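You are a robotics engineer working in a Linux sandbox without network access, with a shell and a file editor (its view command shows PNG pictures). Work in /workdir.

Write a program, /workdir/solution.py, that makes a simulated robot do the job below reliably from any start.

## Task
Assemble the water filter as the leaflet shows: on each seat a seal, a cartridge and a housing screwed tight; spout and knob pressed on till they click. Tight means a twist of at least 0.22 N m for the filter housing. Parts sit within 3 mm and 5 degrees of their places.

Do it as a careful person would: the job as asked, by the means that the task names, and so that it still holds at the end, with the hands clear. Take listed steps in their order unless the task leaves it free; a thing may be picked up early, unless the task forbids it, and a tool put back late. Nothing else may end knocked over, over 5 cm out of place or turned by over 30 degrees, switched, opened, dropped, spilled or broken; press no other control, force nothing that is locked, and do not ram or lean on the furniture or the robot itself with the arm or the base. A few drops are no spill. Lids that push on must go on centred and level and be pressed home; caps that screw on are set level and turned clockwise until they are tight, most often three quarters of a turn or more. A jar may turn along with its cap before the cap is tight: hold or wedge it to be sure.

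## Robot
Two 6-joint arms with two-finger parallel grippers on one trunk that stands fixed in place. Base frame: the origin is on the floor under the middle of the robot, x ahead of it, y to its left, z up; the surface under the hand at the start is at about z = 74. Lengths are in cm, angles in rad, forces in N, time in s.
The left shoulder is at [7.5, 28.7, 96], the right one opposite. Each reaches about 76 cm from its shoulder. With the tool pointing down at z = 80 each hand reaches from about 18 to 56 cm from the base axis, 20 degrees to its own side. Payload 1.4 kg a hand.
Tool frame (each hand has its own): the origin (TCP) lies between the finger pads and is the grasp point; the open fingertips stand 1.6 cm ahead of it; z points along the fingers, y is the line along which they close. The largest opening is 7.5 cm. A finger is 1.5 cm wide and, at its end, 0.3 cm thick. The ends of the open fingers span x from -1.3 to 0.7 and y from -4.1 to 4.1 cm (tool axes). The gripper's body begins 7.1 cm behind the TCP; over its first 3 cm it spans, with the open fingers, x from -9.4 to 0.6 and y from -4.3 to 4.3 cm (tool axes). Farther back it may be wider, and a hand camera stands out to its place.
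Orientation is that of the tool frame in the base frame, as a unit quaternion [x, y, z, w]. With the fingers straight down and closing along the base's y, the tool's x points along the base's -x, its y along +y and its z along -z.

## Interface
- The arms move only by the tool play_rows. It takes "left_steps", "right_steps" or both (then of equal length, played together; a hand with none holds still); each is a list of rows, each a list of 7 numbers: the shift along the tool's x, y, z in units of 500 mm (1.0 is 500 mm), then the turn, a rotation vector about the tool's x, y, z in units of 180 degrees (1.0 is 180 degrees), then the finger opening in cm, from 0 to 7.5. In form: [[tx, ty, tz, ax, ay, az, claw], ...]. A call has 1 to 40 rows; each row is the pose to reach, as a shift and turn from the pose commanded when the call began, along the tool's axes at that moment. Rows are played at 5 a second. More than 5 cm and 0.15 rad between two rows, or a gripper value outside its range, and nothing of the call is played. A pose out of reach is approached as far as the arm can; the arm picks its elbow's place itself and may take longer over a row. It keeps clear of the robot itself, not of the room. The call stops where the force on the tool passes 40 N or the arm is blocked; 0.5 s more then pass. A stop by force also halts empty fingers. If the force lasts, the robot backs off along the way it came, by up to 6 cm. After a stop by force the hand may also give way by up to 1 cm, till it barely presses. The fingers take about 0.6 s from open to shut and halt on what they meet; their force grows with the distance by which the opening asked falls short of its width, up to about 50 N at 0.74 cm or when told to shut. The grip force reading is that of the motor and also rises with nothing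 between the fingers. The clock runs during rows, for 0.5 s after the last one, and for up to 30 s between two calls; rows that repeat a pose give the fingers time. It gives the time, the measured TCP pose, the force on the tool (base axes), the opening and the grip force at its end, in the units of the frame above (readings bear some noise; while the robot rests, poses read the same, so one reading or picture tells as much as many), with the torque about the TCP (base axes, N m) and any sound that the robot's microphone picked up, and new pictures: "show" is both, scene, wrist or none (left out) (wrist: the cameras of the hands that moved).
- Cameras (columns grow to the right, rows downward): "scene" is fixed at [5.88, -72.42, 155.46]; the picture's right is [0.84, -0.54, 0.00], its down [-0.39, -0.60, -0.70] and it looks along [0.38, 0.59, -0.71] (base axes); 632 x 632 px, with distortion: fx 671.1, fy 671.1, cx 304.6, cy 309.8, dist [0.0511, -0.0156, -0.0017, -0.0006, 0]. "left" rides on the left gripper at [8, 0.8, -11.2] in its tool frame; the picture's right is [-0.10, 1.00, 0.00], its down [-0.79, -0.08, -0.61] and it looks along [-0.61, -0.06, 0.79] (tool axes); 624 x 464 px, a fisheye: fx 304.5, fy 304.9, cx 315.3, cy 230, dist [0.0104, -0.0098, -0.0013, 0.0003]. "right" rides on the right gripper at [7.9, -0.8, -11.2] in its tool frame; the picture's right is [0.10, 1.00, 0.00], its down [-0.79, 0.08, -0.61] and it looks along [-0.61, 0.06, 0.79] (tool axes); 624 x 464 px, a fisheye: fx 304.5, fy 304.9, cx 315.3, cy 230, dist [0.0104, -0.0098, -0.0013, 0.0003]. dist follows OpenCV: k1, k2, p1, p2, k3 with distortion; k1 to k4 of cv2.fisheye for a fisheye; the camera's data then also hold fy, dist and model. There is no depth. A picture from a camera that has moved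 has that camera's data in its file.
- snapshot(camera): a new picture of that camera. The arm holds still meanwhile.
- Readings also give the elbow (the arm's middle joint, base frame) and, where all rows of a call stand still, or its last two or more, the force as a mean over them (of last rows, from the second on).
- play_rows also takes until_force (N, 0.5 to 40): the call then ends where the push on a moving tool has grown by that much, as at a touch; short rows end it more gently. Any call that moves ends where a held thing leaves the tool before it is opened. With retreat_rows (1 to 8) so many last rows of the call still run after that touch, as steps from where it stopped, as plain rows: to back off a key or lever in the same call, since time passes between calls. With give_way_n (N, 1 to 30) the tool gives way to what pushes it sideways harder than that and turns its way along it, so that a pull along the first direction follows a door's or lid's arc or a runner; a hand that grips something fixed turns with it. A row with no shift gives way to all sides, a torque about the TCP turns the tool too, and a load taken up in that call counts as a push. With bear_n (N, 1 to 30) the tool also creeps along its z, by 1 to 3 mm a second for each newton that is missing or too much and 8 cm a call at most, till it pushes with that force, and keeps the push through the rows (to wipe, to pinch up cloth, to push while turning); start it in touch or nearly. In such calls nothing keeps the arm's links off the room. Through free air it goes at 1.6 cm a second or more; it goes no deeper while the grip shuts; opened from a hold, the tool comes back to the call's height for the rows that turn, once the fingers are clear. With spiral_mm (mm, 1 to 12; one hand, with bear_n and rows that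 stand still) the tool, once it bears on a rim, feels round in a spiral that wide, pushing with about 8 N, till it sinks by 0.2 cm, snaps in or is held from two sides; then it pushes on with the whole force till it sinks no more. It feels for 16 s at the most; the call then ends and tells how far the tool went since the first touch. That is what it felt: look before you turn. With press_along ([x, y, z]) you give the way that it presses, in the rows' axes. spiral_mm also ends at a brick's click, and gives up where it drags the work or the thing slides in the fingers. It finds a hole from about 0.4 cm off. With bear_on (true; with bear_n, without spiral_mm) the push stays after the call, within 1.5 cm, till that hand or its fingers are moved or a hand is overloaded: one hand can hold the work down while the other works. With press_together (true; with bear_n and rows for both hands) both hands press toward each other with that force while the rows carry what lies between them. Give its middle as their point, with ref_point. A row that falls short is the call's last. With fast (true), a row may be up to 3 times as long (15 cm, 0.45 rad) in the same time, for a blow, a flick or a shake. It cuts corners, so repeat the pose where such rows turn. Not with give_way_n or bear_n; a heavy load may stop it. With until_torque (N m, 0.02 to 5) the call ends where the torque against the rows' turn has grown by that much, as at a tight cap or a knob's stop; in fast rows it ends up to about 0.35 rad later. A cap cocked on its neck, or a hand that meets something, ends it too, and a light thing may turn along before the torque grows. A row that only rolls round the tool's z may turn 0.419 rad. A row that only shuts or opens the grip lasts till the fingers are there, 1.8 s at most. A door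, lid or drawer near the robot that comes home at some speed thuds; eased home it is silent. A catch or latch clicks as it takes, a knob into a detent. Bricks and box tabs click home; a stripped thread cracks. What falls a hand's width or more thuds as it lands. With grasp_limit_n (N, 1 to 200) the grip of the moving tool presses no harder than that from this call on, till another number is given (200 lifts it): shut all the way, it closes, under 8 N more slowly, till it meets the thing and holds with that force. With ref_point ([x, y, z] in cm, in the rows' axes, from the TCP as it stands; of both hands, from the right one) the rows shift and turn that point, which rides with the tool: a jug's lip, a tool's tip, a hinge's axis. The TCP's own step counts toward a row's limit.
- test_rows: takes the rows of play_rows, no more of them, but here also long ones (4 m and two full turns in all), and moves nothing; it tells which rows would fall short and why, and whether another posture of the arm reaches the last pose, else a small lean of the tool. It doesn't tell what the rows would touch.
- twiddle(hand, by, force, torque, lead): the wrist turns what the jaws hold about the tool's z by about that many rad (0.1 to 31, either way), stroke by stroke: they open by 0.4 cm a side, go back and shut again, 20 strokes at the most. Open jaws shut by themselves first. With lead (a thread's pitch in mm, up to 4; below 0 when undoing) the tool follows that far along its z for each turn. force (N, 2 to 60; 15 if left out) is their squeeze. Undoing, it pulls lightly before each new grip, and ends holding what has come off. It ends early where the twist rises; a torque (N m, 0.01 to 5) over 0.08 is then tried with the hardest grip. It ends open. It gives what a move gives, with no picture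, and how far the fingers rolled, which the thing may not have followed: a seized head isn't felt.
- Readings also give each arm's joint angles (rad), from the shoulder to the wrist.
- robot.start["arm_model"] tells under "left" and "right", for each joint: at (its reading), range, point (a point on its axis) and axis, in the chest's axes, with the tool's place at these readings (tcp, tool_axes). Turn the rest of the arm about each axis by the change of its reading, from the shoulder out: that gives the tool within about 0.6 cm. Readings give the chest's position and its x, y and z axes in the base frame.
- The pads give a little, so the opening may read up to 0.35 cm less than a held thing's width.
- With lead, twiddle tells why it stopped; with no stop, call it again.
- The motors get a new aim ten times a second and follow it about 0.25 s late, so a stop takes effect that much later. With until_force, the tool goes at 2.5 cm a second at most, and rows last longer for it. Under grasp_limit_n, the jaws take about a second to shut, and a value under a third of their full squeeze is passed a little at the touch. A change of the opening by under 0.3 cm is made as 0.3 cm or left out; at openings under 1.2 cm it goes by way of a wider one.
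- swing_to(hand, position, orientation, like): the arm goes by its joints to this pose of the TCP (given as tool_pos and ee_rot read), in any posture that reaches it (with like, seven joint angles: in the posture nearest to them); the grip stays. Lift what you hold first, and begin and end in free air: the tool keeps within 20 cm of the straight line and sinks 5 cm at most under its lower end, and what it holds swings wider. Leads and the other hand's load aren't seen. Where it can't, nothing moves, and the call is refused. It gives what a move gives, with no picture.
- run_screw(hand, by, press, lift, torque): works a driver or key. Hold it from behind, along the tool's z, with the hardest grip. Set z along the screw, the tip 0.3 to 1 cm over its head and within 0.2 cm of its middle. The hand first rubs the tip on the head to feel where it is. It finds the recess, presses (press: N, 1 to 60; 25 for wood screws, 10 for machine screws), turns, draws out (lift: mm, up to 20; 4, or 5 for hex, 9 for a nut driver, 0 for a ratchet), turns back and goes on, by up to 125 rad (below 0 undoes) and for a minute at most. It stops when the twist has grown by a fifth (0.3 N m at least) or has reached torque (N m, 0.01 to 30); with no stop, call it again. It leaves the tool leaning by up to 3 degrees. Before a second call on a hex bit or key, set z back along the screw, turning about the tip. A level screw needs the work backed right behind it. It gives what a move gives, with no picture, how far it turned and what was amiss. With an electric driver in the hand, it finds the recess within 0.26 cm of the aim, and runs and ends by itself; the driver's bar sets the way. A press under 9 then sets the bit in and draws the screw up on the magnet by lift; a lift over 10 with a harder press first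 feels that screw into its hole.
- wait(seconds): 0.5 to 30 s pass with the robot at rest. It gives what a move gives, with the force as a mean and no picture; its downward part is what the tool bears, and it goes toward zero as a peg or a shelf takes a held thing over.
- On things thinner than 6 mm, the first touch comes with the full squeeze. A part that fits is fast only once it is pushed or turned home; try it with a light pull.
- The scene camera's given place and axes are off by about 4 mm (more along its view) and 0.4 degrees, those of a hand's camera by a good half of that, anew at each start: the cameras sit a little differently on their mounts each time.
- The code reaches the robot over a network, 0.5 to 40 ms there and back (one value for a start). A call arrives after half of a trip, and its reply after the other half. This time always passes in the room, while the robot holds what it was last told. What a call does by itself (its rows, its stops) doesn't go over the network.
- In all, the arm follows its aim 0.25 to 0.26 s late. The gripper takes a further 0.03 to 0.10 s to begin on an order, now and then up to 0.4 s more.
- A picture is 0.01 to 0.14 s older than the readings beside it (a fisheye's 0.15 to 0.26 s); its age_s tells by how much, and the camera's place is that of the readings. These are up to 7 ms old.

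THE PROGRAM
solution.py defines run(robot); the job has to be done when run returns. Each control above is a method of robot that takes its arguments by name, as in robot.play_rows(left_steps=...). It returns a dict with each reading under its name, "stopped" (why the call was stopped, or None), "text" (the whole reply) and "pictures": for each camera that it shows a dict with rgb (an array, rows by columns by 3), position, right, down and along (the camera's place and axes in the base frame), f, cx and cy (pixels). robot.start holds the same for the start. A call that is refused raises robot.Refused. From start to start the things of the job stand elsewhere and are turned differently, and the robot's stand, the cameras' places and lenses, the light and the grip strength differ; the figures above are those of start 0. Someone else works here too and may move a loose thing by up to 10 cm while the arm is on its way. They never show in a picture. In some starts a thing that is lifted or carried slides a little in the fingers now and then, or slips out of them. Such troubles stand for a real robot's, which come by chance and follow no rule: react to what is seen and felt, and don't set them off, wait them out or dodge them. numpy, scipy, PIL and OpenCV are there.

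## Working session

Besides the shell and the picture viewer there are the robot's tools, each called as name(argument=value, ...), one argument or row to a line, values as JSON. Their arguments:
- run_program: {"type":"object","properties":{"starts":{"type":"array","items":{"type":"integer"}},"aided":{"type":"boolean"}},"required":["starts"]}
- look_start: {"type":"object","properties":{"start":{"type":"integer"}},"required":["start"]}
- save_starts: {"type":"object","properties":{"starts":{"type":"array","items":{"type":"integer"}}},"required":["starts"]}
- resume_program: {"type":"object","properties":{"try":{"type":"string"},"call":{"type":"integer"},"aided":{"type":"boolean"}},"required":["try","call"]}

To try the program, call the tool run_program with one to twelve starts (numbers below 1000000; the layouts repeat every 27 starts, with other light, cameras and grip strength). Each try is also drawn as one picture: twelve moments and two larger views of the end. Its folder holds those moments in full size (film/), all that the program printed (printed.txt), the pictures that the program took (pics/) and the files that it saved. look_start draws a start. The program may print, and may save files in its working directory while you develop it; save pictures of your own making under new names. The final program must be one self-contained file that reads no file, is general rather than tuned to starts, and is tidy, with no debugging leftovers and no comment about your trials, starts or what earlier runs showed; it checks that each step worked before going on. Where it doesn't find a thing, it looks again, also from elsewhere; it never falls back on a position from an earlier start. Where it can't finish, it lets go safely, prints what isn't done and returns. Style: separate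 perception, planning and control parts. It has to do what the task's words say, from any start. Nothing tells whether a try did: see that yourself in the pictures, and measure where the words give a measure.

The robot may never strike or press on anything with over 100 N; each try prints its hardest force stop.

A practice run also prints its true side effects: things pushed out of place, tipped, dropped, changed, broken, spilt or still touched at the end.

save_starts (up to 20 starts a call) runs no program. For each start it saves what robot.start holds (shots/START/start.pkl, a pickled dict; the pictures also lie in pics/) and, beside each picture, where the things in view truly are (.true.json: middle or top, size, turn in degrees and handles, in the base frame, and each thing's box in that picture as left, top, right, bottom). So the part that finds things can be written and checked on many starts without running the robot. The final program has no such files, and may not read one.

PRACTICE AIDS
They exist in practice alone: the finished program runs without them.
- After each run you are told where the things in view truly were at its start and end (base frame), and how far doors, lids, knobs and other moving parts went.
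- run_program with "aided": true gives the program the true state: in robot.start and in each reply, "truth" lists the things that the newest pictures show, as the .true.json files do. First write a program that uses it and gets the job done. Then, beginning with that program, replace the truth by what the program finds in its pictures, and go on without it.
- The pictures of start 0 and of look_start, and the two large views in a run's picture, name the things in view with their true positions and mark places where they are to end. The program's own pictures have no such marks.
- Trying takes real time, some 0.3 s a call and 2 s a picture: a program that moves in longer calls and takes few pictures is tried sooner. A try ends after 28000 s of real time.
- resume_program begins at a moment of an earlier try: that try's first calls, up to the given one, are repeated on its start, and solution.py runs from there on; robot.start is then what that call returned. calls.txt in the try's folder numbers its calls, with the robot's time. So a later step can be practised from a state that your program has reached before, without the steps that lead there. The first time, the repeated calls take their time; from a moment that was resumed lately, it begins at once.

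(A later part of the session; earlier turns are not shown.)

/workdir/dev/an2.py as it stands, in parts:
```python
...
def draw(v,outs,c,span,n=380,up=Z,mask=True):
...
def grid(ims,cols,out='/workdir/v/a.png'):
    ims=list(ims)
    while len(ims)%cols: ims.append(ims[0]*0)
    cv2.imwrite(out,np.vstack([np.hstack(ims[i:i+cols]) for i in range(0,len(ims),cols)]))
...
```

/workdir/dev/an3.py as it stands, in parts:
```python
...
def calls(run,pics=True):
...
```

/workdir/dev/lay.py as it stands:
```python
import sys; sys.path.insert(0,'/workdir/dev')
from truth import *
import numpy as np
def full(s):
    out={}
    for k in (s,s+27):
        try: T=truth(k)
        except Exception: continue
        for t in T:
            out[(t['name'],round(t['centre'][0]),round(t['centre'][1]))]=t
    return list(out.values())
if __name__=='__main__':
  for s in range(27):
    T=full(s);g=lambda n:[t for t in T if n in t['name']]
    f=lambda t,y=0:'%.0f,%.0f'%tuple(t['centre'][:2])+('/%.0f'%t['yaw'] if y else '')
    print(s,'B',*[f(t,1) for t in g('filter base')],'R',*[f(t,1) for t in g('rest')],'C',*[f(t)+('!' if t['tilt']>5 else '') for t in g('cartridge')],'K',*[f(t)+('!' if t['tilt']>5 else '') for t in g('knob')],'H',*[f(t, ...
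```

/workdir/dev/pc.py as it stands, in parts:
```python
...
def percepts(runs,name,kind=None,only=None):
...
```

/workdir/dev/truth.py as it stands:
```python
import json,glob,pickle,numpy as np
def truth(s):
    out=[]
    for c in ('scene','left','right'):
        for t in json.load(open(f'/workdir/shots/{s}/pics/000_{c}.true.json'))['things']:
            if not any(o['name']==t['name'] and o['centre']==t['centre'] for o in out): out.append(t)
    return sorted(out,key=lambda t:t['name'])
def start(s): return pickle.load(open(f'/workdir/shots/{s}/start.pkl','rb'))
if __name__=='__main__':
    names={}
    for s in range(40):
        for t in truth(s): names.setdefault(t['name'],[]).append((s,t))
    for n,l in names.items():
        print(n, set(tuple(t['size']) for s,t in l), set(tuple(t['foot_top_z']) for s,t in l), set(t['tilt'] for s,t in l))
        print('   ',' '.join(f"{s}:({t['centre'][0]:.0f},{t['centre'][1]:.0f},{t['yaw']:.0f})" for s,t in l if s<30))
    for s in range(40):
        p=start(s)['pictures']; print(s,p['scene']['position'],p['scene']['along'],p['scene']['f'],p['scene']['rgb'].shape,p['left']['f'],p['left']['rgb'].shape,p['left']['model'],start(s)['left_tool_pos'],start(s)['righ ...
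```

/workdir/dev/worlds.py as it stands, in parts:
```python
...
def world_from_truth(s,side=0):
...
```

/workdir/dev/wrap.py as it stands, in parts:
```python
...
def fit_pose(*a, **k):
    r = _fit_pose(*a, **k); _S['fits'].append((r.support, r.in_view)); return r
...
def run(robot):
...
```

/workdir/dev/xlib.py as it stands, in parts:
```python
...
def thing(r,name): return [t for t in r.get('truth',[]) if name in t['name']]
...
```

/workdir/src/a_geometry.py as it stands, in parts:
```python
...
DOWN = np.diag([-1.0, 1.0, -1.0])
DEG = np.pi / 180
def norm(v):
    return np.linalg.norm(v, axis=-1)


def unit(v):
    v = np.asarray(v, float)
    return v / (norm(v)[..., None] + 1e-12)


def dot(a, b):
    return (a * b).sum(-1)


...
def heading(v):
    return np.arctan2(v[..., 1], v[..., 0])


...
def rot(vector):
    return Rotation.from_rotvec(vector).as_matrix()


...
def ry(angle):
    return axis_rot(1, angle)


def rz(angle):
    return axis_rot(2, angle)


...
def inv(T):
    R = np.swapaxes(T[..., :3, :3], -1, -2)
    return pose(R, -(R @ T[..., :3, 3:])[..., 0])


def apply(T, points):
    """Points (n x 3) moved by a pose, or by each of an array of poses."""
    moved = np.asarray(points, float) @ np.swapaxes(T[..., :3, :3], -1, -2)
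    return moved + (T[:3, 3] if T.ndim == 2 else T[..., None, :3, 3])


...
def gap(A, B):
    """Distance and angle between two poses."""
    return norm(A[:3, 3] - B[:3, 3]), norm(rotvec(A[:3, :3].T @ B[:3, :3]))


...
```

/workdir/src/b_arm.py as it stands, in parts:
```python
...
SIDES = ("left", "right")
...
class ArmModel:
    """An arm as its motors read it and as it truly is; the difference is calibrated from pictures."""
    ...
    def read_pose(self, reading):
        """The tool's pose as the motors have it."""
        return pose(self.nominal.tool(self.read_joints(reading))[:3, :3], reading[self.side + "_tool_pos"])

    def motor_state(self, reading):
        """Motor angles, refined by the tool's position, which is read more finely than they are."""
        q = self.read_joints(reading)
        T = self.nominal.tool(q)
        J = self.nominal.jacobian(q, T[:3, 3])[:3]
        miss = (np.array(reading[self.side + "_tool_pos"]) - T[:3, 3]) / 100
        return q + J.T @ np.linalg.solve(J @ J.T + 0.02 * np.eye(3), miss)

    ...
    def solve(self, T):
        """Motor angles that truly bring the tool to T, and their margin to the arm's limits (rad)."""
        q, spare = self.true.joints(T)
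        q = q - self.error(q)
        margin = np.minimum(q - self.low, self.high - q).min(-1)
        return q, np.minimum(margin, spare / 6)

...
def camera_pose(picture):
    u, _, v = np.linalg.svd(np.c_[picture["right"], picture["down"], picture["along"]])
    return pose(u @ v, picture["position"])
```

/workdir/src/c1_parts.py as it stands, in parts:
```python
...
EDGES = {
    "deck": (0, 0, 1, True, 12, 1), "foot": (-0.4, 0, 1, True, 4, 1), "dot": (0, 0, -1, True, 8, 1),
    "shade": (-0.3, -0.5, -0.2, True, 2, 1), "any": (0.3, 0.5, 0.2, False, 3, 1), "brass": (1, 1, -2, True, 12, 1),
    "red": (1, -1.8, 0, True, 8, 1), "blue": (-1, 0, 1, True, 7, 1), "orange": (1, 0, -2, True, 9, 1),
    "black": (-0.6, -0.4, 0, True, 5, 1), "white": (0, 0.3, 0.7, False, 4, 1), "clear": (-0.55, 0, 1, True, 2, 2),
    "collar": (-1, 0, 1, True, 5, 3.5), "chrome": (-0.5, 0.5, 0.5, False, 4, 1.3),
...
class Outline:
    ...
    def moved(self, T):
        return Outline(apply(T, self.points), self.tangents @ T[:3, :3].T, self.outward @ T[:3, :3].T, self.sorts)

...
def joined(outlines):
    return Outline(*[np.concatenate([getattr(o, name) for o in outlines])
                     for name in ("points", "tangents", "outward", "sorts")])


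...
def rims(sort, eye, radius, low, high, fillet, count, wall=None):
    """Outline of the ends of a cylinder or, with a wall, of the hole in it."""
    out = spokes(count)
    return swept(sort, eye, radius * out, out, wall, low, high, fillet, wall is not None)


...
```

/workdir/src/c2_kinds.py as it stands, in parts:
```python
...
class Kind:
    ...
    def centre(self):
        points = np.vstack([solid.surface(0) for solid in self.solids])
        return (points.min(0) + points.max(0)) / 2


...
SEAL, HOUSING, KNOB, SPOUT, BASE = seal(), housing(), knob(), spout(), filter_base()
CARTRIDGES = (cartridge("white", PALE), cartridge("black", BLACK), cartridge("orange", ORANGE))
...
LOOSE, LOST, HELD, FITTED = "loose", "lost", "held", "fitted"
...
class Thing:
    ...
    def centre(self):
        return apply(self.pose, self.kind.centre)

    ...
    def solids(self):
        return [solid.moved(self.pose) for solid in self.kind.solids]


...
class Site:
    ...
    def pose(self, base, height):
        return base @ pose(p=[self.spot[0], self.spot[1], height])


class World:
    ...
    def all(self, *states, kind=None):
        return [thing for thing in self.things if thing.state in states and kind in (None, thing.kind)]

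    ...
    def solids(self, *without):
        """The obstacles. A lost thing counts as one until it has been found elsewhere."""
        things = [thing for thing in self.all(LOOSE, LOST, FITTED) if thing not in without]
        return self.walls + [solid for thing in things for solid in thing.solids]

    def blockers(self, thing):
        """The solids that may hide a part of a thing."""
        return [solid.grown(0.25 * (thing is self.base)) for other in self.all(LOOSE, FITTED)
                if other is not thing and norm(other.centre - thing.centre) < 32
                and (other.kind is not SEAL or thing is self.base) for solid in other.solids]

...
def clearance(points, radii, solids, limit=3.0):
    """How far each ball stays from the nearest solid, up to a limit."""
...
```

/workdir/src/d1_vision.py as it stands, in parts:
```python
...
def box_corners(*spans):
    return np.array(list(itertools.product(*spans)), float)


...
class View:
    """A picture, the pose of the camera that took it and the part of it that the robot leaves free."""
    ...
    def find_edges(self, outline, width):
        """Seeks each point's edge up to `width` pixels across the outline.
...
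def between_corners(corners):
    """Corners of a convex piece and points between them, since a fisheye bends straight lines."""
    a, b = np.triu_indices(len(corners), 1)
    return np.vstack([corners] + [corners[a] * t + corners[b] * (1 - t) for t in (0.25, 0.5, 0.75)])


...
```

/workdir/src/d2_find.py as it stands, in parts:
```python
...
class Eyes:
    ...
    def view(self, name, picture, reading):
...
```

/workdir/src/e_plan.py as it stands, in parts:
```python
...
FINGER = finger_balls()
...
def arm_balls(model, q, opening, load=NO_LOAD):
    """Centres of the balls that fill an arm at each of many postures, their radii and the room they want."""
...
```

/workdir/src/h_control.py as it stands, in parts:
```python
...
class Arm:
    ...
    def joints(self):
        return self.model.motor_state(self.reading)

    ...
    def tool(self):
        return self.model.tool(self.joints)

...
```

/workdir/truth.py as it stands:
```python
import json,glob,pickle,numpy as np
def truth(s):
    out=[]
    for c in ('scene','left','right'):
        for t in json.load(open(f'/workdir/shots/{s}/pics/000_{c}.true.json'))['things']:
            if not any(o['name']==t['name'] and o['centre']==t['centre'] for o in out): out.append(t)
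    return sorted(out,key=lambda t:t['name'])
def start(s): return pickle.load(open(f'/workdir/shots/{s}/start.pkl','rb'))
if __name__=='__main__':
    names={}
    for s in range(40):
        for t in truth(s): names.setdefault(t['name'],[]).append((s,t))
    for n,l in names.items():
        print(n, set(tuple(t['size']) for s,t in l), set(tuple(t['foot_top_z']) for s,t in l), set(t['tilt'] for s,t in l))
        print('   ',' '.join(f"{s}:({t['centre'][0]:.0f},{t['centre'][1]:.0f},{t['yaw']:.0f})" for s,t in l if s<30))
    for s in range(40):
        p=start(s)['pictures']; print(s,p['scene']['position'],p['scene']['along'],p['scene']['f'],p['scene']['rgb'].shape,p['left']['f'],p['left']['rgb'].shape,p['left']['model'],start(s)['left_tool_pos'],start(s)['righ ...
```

```bash
cd /workdir && cat > dev/t7.py <<'E'
exec(open('/workdir/dev/an3.py').read());exec(open('/workdir/dev/worlds.py').read())
def lean(T): return np.degrees(np.arccos(-T[2,2]))
rng=np.random.default_rng(0)
for s,name in ((5,'housing'),(8,'housing'),(7,'white'),(7,'knob')):
    st=start(s);models={k:ArmModel(st,k) for k in SIDES};w=world_from_truth(s)
    th=max([t for t in w.all(LOOSE) if name in t.kind.name],key=lambda t:t.centre[0]);k=th.kind;H=2*k.centre[2];so=w.solids(th)
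    print(s,name,th.centre,'axis',th.pose[:3,2],'base',w.base.pose[:3,3],np.degrees(heading(w.base.pose[:3,0])).round())
    n=400000;h=rng.uniform(*{'housing':(1,9.2),'white':(4,7),'knob':(1.1,1.4)}[name],n);l=rng.uniform(-180,180,n);az=rng.uniform(0,360,n);dp=rng.uniform(.4,1.3,n) if name!='knob' else rng.uniform(.1,.45,n)
    T=th.pose@pose(rz(az*DEG)@ry(-l*DEG)@DOWN,h[:,None]*Z)@pose(p=(dp-1.6)[:,None]*Z);op={'housing':6.6,'white':5.2,'knob':4.2}[name]
    for side,m in models.items():
        q,mar=m.solve(T);sp=m.true.joints(T)[1];ok=np.flatnonzero((mar>.03)&(T[:,2,2]<0)&(abs(T[:,2,1])<.75))
        if not len(ok): continue
        P,r,room=arm_balls(m,q[ok],op);c=clearance(P,r,so,3);nf=2*len(FINGER);cf=c[:,:nf].min(1);cp=c[:,nf:].min(1)
        for lo in (.03,.1,.2):
            sc=np.where((mar[ok]>lo)&(cf>0),cp,-9);i=sc.argmax();j=ok[i]
            if sc[i]>-9: print('  ',side,'margin>%.2f'%lo,'palm %.1f (ball %d at %s) finger %.1f'%(cp[i],c[i,nf:].argmin(),P[i,nf+c[i,nf:].argmin()].round(),cf[i]),'h%.1f l%.0f d%.1f lean%.0f askew%.2f spare %.1f'%(h[j],l[j],dp[j],lean(T[j]),T[j,2,1],sp[j]),np.degrees(q[j]).round())
E
python3 dev/t7.py
```

```text
5 housing [71.05 -9.39 76.8 ] axis [ 0.97 -0.24  0.  ] base [58.   0.  74.5] -90.0
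   left margin>0.03 palm -1.9 (ball 15 at [52. -5. 75.]) finger 0.1 h1.3 l152 d0.5 lean62 askew-0.09 spare 0.5 [-35.  85. -60. -87.  16.  15.]
   left margin>0.10 palm -2.4 (ball 14 at [55. -6. 75.]) finger 0.0 h3.3 l159 d1.3 lean72 askew-0.53 spare 0.8 [ -31.   89.  -57. -106.    5.   36.]
   left margin>0.20 palm -4.2 (ball 15 at [56. -8. 72.]) finger 0.0 h4.2 l168 d0.6 lean80 askew-0.48 spare 1.2 [ -33.   90.  -51. -119.   13.   32.]
   right margin>0.03 palm 2.8 (ball 6 at [ 64. -16.  82.]) finger 0.1 h3.0 l116 d0.5 lean44 askew0.59 spare 0.3 [ 12.  82. -63. -61.  17. -41.]
   right margin>0.10 palm 2.3 (ball 6 at [ 62. -13.  84.]) finger 0.2 h1.6 l124 d0.4 lean39 askew0.36 spare 1.4 [ 17.  74. -50. -63.  -2. -37.]
   right margin>0.20 palm 2.3 (ball 6 at [ 62. -13.  84.]) finger 0.2 h1.6 l124 d0.4 lean39 askew0.36 spare 1.4 [ 17.  74. -50. -63.  -2. -37.]
8 housing [ 77.25 -15.71  76.8 ] axis [-0.98  0.17  0.  ] base [60.97 -0.4  74.5 ] 86.0
   right margin>0.03 palm 0.4 (ball 15 at [ 58. -15.  81.]) finger 0.1 h9.2 l-52 d0.6 lean49 askew0.56 spare 0.3 [  7.  84. -64. -68.  14. -35.]
   right margin>0.10 palm 0.1 (ball 15 at [ 58. -15.  80.]) finger 0.1 h9.0 l-51 d0.5 lean51 askew0.58 spare 0.9 [  7.  80. -55. -75.  15. -37.]
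   right margin>0.20 palm -0.5 (ball 15 at [ 58. -15.  80.]) finger 0.1 h9.0 l-48 d0.4 lean53 askew0.59 spare 2.0 [  7.  76. -44. -85.  13. -38.]
7 white [72.8   8.   77.75] axis [0. 0. 1.] base [55.82 11.8  74.5 ] -89.0
   left margin>0.03 palm 1.5 (ball 15 at [60. 17. 81.]) finger 3.0 h6.8 l54 d0.6 lean54 askew0.00 spare 0.2 [-15.  81. -66. -68. -16. -12.]
   left margin>0.10 palm 1.3 (ball 15 at [64. 20. 77.]) finger 3.0 h6.7 l68 d0.9 lean68 askew0.00 spare 0.6 [-10.  82. -58. -85. -41. -20.]
   left margin>0.20 palm 1.0 (ball 15 at [58. 10. 81.]) finger 3.0 h6.8 l56 d0.7 lean56 askew0.00 spare 1.2 [-20.  75. -51. -80.  10.   7.]
   right margin>0.03 palm -1.9 (ball 15 at [61.  1. 74.]) finger 3.0 h6.9 l82 d0.5 lean82 askew0.00 spare 0.6 [  29.   89.  -59. -114.    3.    0.]
   right margin>0.10 palm -2.7 (ball 15 at [60.  2. 73.]) finger 3.0 h6.9 l86 d0.4 lean86 askew0.00 spare 0.7 [  31.   90.  -57. -120.   -6.   -0.]
7 knob [72.6  18.   74.95] axis [0. 0. 1.] base [55.82 11.8  74.5 ] -89.0
   left margin>0.03 palm 0.1 (ball 15 at [62. 30. 76.]) finger 0.8 h1.4 l54 d0.1 lean54 askew0.00 spare 0.2 [ -3.  85. -65. -66. -35. -30.]
   left margin>0.10 palm -0.1 (ball 15 at [61. 29. 76.]) finger 0.6 h1.2 l55 d0.1 lean55 askew0.00 spare 0.8 [ -3.  82. -56. -72. -33. -28.]
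   left margin>0.20 palm -0.4 (ball 15 at [61. 29. 75.]) finger 0.8 h1.3 l56 d0.1 lean56 askew0.00 spare 1.3 [ -3.  79. -51. -78. -34. -27.]
```

```bash
cd /workdir && cat > dev/t8.py <<'E'
exec(open('/workdir/dev/an3.py').read())
ims=[]
for s,side in ((7,'right'),(7,'left'),(5,'right'),(13,'right'),(0,'left'),(0,'right')):
    st=start(s);m=ArmModel(st,side);p=st['pictures']['scene'];v=View(p,camera_pose(p));T=m.read_pose(st);cam=T@m.mount
    c=apply(T,[8.7,0,-11.8]);d=unit(c-v.eye);r=unit(np.cross(d,Z));u=np.cross(d,r);a=np.linspace(0,6.28,24)[:,None]
    B=np.vstack([between_corners(box_corners((-1,1),(-1,1),(-2,0)))[:8]])
    ims.append(draw(v,[c+1.9*(np.cos(a)*r+np.sin(a)*u),apply(cam,B)],c,9,n=330,mask=False))
grid(ims,3)
E
python3 dev/t8.py
```

```text
(no output)
```

View /workdir/v/a.png

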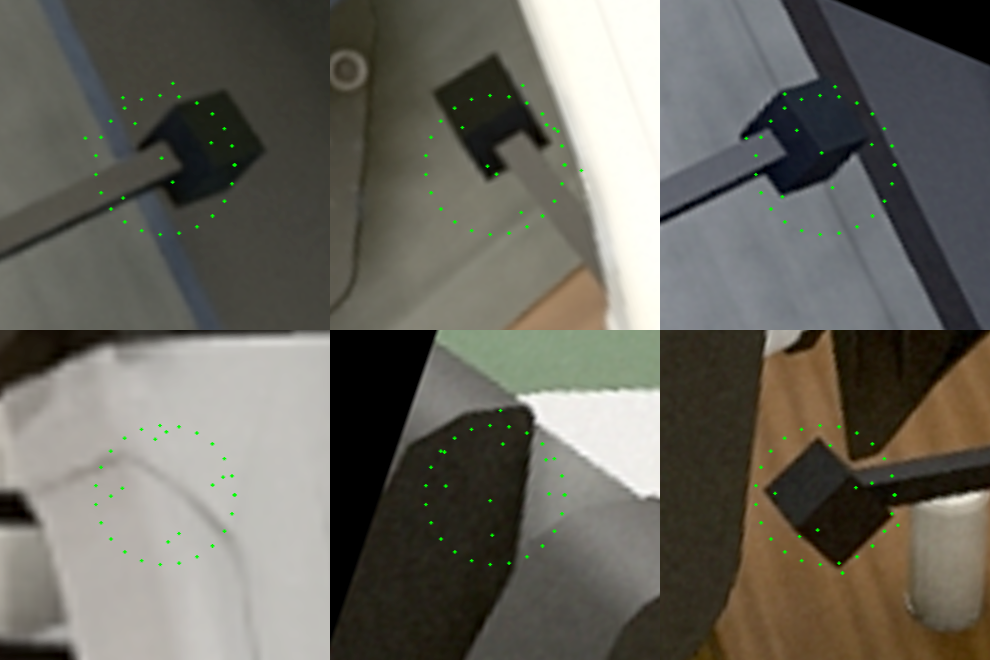

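```bash
cd /workdir && cat > dev/t9.py <<'E'
exec(open('/workdir/dev/pc.py').read())
# sequences of in-hand views with the grasp prior and the true centre in the tool frame (mean over the grasp)
def sequences(runs,kind):
    last=None;S=[]
    for d in percepts(runs,'fit_held',kind):
        g=d.args[1]
        if last is None or gap(g,last)[0]>.25 or gap(g,last)[1]>.06 or d.n>ln+5 or d.run!=lr: S.append([]);prior=g
        last=d.result;ln=d.n;lr=d.run;d.prior=prior;d.c=None;S[-1].append(d)
        if d.base is not None and d.B is not None and d.t:
            d.M=d.B@inv(d.base)@d.view.tool;d.c=apply(inv(d.M),d.t['centre'])
    return [s[:4] for s in S if any(d.c is not None for d in s[:3])]
def offsets(v,o,w=3):
    vis,found,pl=v.find_edges(o,w);rays=o.points-v.eye;nn=unit(np.cross(o.tangents,rays));nn*=np.sign(dot(nn,o.outward))[:,None]
    return np.where(vis&found,-dot(pl,rays)/dot(pl,nn),np.nan)
def ray_err(d,g,c):
    e=apply(g,d.thing.kind.centre)-c;cam=inv(d.view.tool)@d.view.camera;ray=unit(c-cam[:3,3]);r=unit(np.cross(ray,cam[:3,1]));u=np.cross(ray,r)
    return [e@ray,e@r,e@u]
if sys.argv[0].endswith('t9.py'):
    R=[]
    for s in sequences('027*','seal'):
        for d in s:
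            v=d.view;T=v.tool@d.result;m=SEAL.outline(apply(inv(T),v.eye));off=offsets(v,m.moved(T))
            R.append(np.c_[off,norm(m.points[:,:2]),m.points[:,2],abs(m.outward[:,2])])
    R=np.vstack(R);R=R[np.isfinite(R[:,0])]
    for nm,a in (('outer',R[:,1]>2.62),('inner',R[:,1]<2.62)):
        for n2,b in (('low',R[:,2]<.25),('high',R[:,2]>.25)):
            print(nm,n2,[('%.3f'%np.median(R[a&b&(R[:,3]>lo)&(R[:,3]<hi),0]),(a&b&(R[:,3]>lo)&(R[:,3]<hi)).sum()) for lo,hi in ((0,.2),(.2,.45),(.45,1))])
E
python3 dev/t9.py
```

```text
outer low [('-0.003', np.int64(67)), ('0.007', np.int64(212)), ('0.022', np.int64(568))]
outer high [('-0.005', np.int64(64)), ('-0.002', np.int64(91)), ('0.001', np.int64(573))]
inner low [('0.022', np.int64(55)), ('0.004', np.int64(72)), ('0.000', np.int64(511))]
inner high [('0.016', np.int64(52)), ('0.016', np.int64(124)), ('0.014', np.int64(424))]
```

```bash
cd /workdir && cat > dev/t10.py <<'E'
exec(open('/workdir/dev/t9.py').read())
S=sequences('027*','seal')
print([np.mean([d.c for d in s if d.c is not None],0).round(2).tolist() for s in S])
def test(name,outline,spread,tol=1):
    E=[];sup=[];EDGES['red']=EDGES['red'][:5]+(tol,)
    for s in S:
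        c=np.mean([d.c for d in s if d.c is not None],0);g=s[0].result.copy();cc=apply(g,SEAL.centre);g[1,3]+=np.sign(cc[1])*2.62-cc[1]
        g[:3,3]+=np.array([.05-cc[0],0,c[2]-cc[2]-.3])
        for d in s:
            v=d.view;f=fit_pose(v,outline,v.tool@g,spread,(9,6,4,3,2),v.tool@pose(p=Z),d.world.blockers(d.thing));sup.append(f.support)
            if d.c is not None: E.append(ray_err(d,inv(v.tool)@f.pose,d.c))
    E=np.array(E);print(name,'mean',E.mean(0),'sd',E.std(0),'max',abs(E-E.mean(0)).max(0),'sup %.2f min %.2f'%(np.mean(sup),min(sup)))
def so(o,i,h,f):
    return lambda eye:joined([rims("red",eye,o,.25-h/2,.25+h/2,f,48),rims("red",eye,o,.25-h/2,.25+h/2,f,40,o-i)])
sp=(.15,.12,.15,.4,.25,.4)
test('old',SEAL.outline,sp)
test('thick',so(2.87,2.38,.54,.12),sp)
test('thick tol2',so(2.87,2.38,.54,.12),sp,2)
test('thick+y',so(2.87,2.38,.54,.12),(.15,.12,.15,.4,.01,.4))
test('thick+y tol1.5',so(2.87,2.38,.54,.12),(.15,.12,.15,.4,.01,.4),1.5)
test('big',so(2.9,2.42,.54,.12),sp,1.5)
test('big round',so(2.9,2.40,.58,.2),sp,1.5)
test('sharp',so(2.87,2.4,.5,.03),sp,1.5)
E
python3 dev/t10.py
```

```text
[[-0.09, -2.64, 1.35], [0.05, 2.6, 1.48], [-0.12, -2.64, 1.35], [-0.02, 2.63, 1.55], [-0.19, 2.51, 1.18], [-0.11, 2.49, 1.2], [-0.07, 2.63, 1.21], [0.08, 2.61, 1.32], [0.37, -2.63, 1.33], [-0.15, -2.58, 1.16], [-0.18, -2.6, 1.05], [-0.19, 2.53, 1.17]]
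old mean [-0.24 -0.02 -0.02] sd [0.13 0.06 0.06] max [0.37 0.13 0.17] sup 0.87 min 0.54
thick mean [-0.   -0.03 -0.  ] sd [0.1  0.05 0.05] max [0.23 0.12 0.17] sup 0.91 min 0.60
thick tol2 mean [-0.05 -0.03 -0.  ] sd [0.08 0.05 0.05] max [0.23 0.11 0.17] sup 0.96 min 0.59
thick+y mean [ 0.06 -0.03  0.01] sd [0.11 0.05 0.05] max [0.23 0.12 0.19] sup 0.92 min 0.60
thick+y tol1.5 mean [ 0.05 -0.03  0.01] sd [0.11 0.05 0.05] max [0.23 0.12 0.19] sup 0.96 min 0.60
big mean [ 0.05 -0.03 -0.01] sd [0.11 0.06 0.06] max [0.33 0.13 0.17] sup 0.95 min 0.60
big round mean [-0.05 -0.02 -0.01] sd [0.12 0.06 0.05] max [0.3  0.13 0.17] sup 0.95 min 0.59
sharp mean [ 0.07 -0.03 -0.  ] sd [0.07 0.05 0.05] max [0.24 0.11 0.17] sup 0.94 min 0.59
```

```bash
cd /workdir && cat > dev/t10.py <<'E'
exec(open('/workdir/dev/t9.py').read())
SS={}
def test(kind,name,outline,spread,widths=(9,6,4,3,2),show=0):
    if kind not in SS: SS[kind]=sequences('027*',kind)
    E=[];sup=[];P=[]
    for s in SS[kind]:
        g=s[0].prior
        for d in s:
            if d.n-s[0].n>(4 if kind=='housing' else 3): continue
            v=d.view;f=fit_pose(v,outline,v.tool@g,spread,widths,v.tool@pose(p=Z),d.world.blockers(d.thing));sup.append(f.support)
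            if d.c is not None: E.append(ray_err(d,inv(v.tool)@f.pose,d.c));P.append(ray_err(d,g,d.c))
            if show and d.c is not None: print(d.run[9:],d.n,np.array(E[-1]),'%.2f %.2f'%(f.support,f.in_view),end='; ')
    E=np.array(E);P=np.array(P)
    if name=='old': print(kind,'prior mean',P.mean(0),'sd',P.std(0),'max',abs(P).max(0))
    print(kind,name,'mean',E.mean(0),'sd',E.std(0),'max',abs(E-E.mean(0)).max(0),'sup %.2f min %.2f'%(np.mean(sup),min(sup)))
sp=(.004,.004,.004,.4,.08,.4)
if sys.argv[0].endswith('t10.py'):
  for k in CARTRIDGES+(KNOB,HOUSING,SPOUT):
    test(k.name,'old',k.outline,(.02,.12,.02,.4,.08,.4))
    test(k.name,'fixed',k.outline,sp)
    test(k.name,'fixed2',k.outline,(.001,.001,.001,.4,.08,.4))
E
python3 dev/t10.py
```

```text
white cartridge prior mean [-0.49 -0.01 -0.17] sd [0.2  0.06 0.23] max [0.8  0.12 0.5 ]
white cartridge old mean [-0.31 -0.05 -0.06] sd [0.13 0.03 0.19] max [0.25 0.08 0.4 ] sup 0.80 min 0.50
white cartridge fixed mean [-0.31 -0.05 -0.05] sd [0.13 0.03 0.2 ] max [0.26 0.07 0.41] sup 0.80 min 0.51
white cartridge fixed2 mean [-0.32 -0.05 -0.05] sd [0.13 0.03 0.2 ] max [0.25 0.06 0.41] sup 0.80 min 0.51
black cartridge prior mean [-0.16  0.04  0.05] sd [0.22 0.08 0.22] max [0.49 0.16 0.33]
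black cartridge old mean [-0.14 -0.    0.09] sd [0.17 0.07 0.05] max [0.31 0.13 0.1 ] sup 0.94 min 0.87
black cartridge fixed mean [-0.18 -0.    0.1 ] sd [0.15 0.07 0.05] max [0.29 0.13 0.1 ] sup 0.94 min 0.86
black cartridge fixed2 mean [-0.18 -0.01  0.1 ] sd [0.15 0.07 0.05] max [0.28 0.13 0.1 ] sup 0.94 min 0.84
orange cartridge prior mean [ 0.04  0.02 -0.06] sd [0.2  0.09 0.1 ] max [0.37 0.26 0.21]
orange cartridge old mean [-0.12 -0.03 -0.08] sd [0.1  0.08 0.08] max [0.19 0.2  0.19] sup 0.83 min 0.66
orange cartridge fixed mean [-0.13 -0.03 -0.07] sd [0.11 0.08 0.09] max [0.21 0.19 0.21] sup 0.85 min 0.66
orange cartridge fixed2 mean [-0.13 -0.03 -0.07] sd [0.11 0.08 0.09] max [0.21 0.19 0.21] sup 0.85 min 0.66
knob prior mean [-0.13 -0.02 -0.06] sd [0.08 0.08 0.08] max [0.29 0.16 0.18]
knob old mean [-0.04 -0.02  0.01] sd [0.14 0.05 0.04] max [0.33 0.09 0.08] sup 0.91 min 0.73
knob fixed mean [ 0.04 -0.01  0.01] sd [0.16 0.05 0.04] max [0.32 0.11 0.08] sup 0.90 min 0.73
knob fixed2 mean [ 0.04 -0.01  0.01] sd [0.16 0.05 0.04] max [0.32 0.11 0.08] sup 0.91 min 0.70
housing prior mean [ 0.04 -0.04  0.09] sd [0.15 0.08 0.16] max [0.36 0.18 0.4 ]
housing old mean [ 0.07 -0.04  0.03] sd [0.23 0.07 0.14] max [0.73 0.17 0.39] sup 0.78 min 0.63
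housing fixed mean [-0.05 -0.06  0.02] sd [0.18 0.07 0.14] max [0.53 0.16 0.35] sup 0.77 min 0.60
housing fixed2 mean [-0.05 -0.06  0.02] sd [0.18 0.07 0.14] max [0.52 0.16 0.35] sup 0.77 min 0.57
spout prior mean [-0.17 -0.07 -0.23] sd [0.25 0.09 0.23] max [0.72 0.26 0.65]
spout old mean [-0.15 -0.05 -0.17] sd [0.28 0.1  0.23] max [0.6  0.2  0.45] sup 0.73 min 0.50
spout fixed mean [-0.22 -0.07 -0.21] sd [0.26 0.12 0.24] max [0.55 0.22 0.5 ] sup 0.66 min 0.54
spout fixed2 mean [-0.21 -0.07 -0.21] sd [0.26 0.12 0.23] max [0.57 0.22 0.45] sup 0.67 min 0.53
```

```bash
cd /workdir && cat dev/lag.py; cat > dev/t11.py <<'E'
exec(open('/workdir/dev/an3.py').read())
R=[]
for run in sorted(glob.glob('/workdir/runs/027*')):
    L=calls(os.path.basename(run));M={s:ArmModel(L[0][2],s) for s in SIDES};T={s:M[s].nominal.tool(M[s].motor_state(L[0][2])) for s in SIDES}
    for n,(name,kw,r) in enumerate(L):
        for s in SIDES:
            if s+'_steps' not in kw: continue
            rows=np.array(kw[s+'_steps']);m=M[s];T[s]=T[s]@pose(rot(rows[-1,3:6]*np.pi),rows[-1,:3]*50);q=m.motor_state(r)
            if r['stopped']: T[s]=m.nominal.tool(q);continue
            a,sp=m.nominal.joints(T[s])
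            if kw.get('show')=='wrist': R.append(np.r_[int(run.split('start')[1]),n,np.degrees(a),np.degrees(q-a),sp]) 
            if kw.get('show')=='wrist' or 'grasp_limit_n' in L[min(n+1,len(L)-1)][1]: pass
R=np.array(R);print(len(R))
E
python3 dev/t11.py; python3 dev/lag.py 027_start21 120 135 | head -20
```

```text
exec(open('/workdir/dev/an3.py').read())
def lags(run):
    L=calls(run);st=L[0][2];m={k:ArmModel(st,k) for k in SIDES};C={k:m[k].nominal.tool(m[k].motor_state(st)) for k in m};out=[]
    for n,(name,kw,r) in enumerate(L):
        for k in m:
            if k+'_steps' in kw:
                rows=np.array(kw[k+'_steps']);C[k]=C[k]@pose(rot(rows[-1,3:6]*np.pi),rows[-1,:3]*50);q=m[k].motor_state(r)
                if r['stopped']: C[k]=m[k].nominal.tool(q)
                qc,spare=m[k].nominal.joints(C[k]);out.append((n,k,qc,q,spare,m[k].nominal.tool(q)[:3,3]-C[k][:3,3],bool(r['pictures']),rows[-1,6]))
    return out
if __name__=='__main__' and len(sys.argv)>2:
    for n,k,qc,q,sp,dp,pic,o in lags(sys.argv[1]):
        if int(sys.argv[2])<=n<=int(sys.argv[3]): print(n,k[0],np.degrees(qc).round(),np.degrees(q-qc),'spare %.2f'%sp,dp,'P'*pic,o)
654
120 r [ 41.  43. -17. -41. -27. -73.] [-0.08 -0.32  0.31 -0.18  0.07  0.25] spare 6.69 [-0.   -0.07  0.12] P 0.0
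121 r [ 41.  43. -17. -41. -27. -73.] [-0.06 -0.33  0.31 -0.18  0.07  0.25] spare 6.69 [-0.01 -0.06  0.13]  7.4
122 r [ 44.  41. -22. -32. -27. -76.] [-0.08  0.14  0.87 -0.71  0.19  0.41] spare 5.77 [-0.1  -0.12 -0.52]  7.4
123 r [ 23.  42. -31. -21.  32.  78.] [ 0.05  0.06 -0.38  0.23 -0.13  0.2 ] spare 3.99 [0.06 0.03 0.12] P 7.4
124 r [ 35.  52. -48.  -7.  13. 100.] [-0.08 -0.1  -0.58 -2.67  0.12  0.17] spare 1.59 [1.14 0.75 0.49] P 7.4
125 r [ 36.  49. -32. -17.  12.  99.] [ 0.05 -0.38  0.09 -1.41 -0.    0.38] spare 3.77 [0.5  0.42 0.29]  7.4
126 r [ 36.  49. -30. -16.  12. 100.] [-0.04 -0.13 -0.36 -3.26  0.04  0.42] spare 4.07 [1.31 0.94 0.31]  7.4
127 r [ 36.  49. -30. -16.  12. 100.] [-0.07 -0.11 -0.35 -3.25  0.03  0.47] spare 4.07 [1.32 0.92 0.29]  7.4
128 r [ 35.  51. -44.  -4.  12. 100.] [ 0.41  0.   -0.05 -4.62  0.27  0.53] spare 2.01 [1.41 1.54 0.1 ]  7.4
129 r [ 23.  42. -31. -17.  31.  78.] [ 0.06  0.18 -0.11  0.02  0.    0.02] spare 3.97 [ 0.    0.05 -0.09] P 7.4
130 r [ 35.  52. -47.  -8.  12. 100.] [-0.03 -0.19 -0.39 -2.2  -0.17  0.01] spare 1.63 [0.94 0.56 0.45] P 7.4
131 r [ 36.  50. -32. -18.  13.  99.] [-0.06  0.1  -0.4  -0.45  0.02  0.32] spare 3.72 [0.34 0.19 0.12]  7.4
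132 r [ 36.  50. -32. -18.  13.  99.] [-0.06  0.1  -0.4  -0.45  0.02  0.32] spare 3.72 [0.34 0.19 0.12]  7.4
133 r [ 35.  52. -46.  -6.  13. 100.] [ 0.18 -0.29 -0.23 -3.45  0.19 -0.1 ] spare 1.82 [1.17 1.08 0.45]  7.4
134 r [ 23.  42. -31. -18.  32.  78.] [ 0.06 -0.03 -0.29  0.22 -0.01  0.12] spare 3.93 [0.01 0.05 0.15] P 7.4
135 r [ 35.  52. -48.  -7.  12. 100.] [ 0.02  0.09 -0.21 -2.28  0.04 -0.02] spare 1.61 [0.84 0.62 0.13] P 7.4
```

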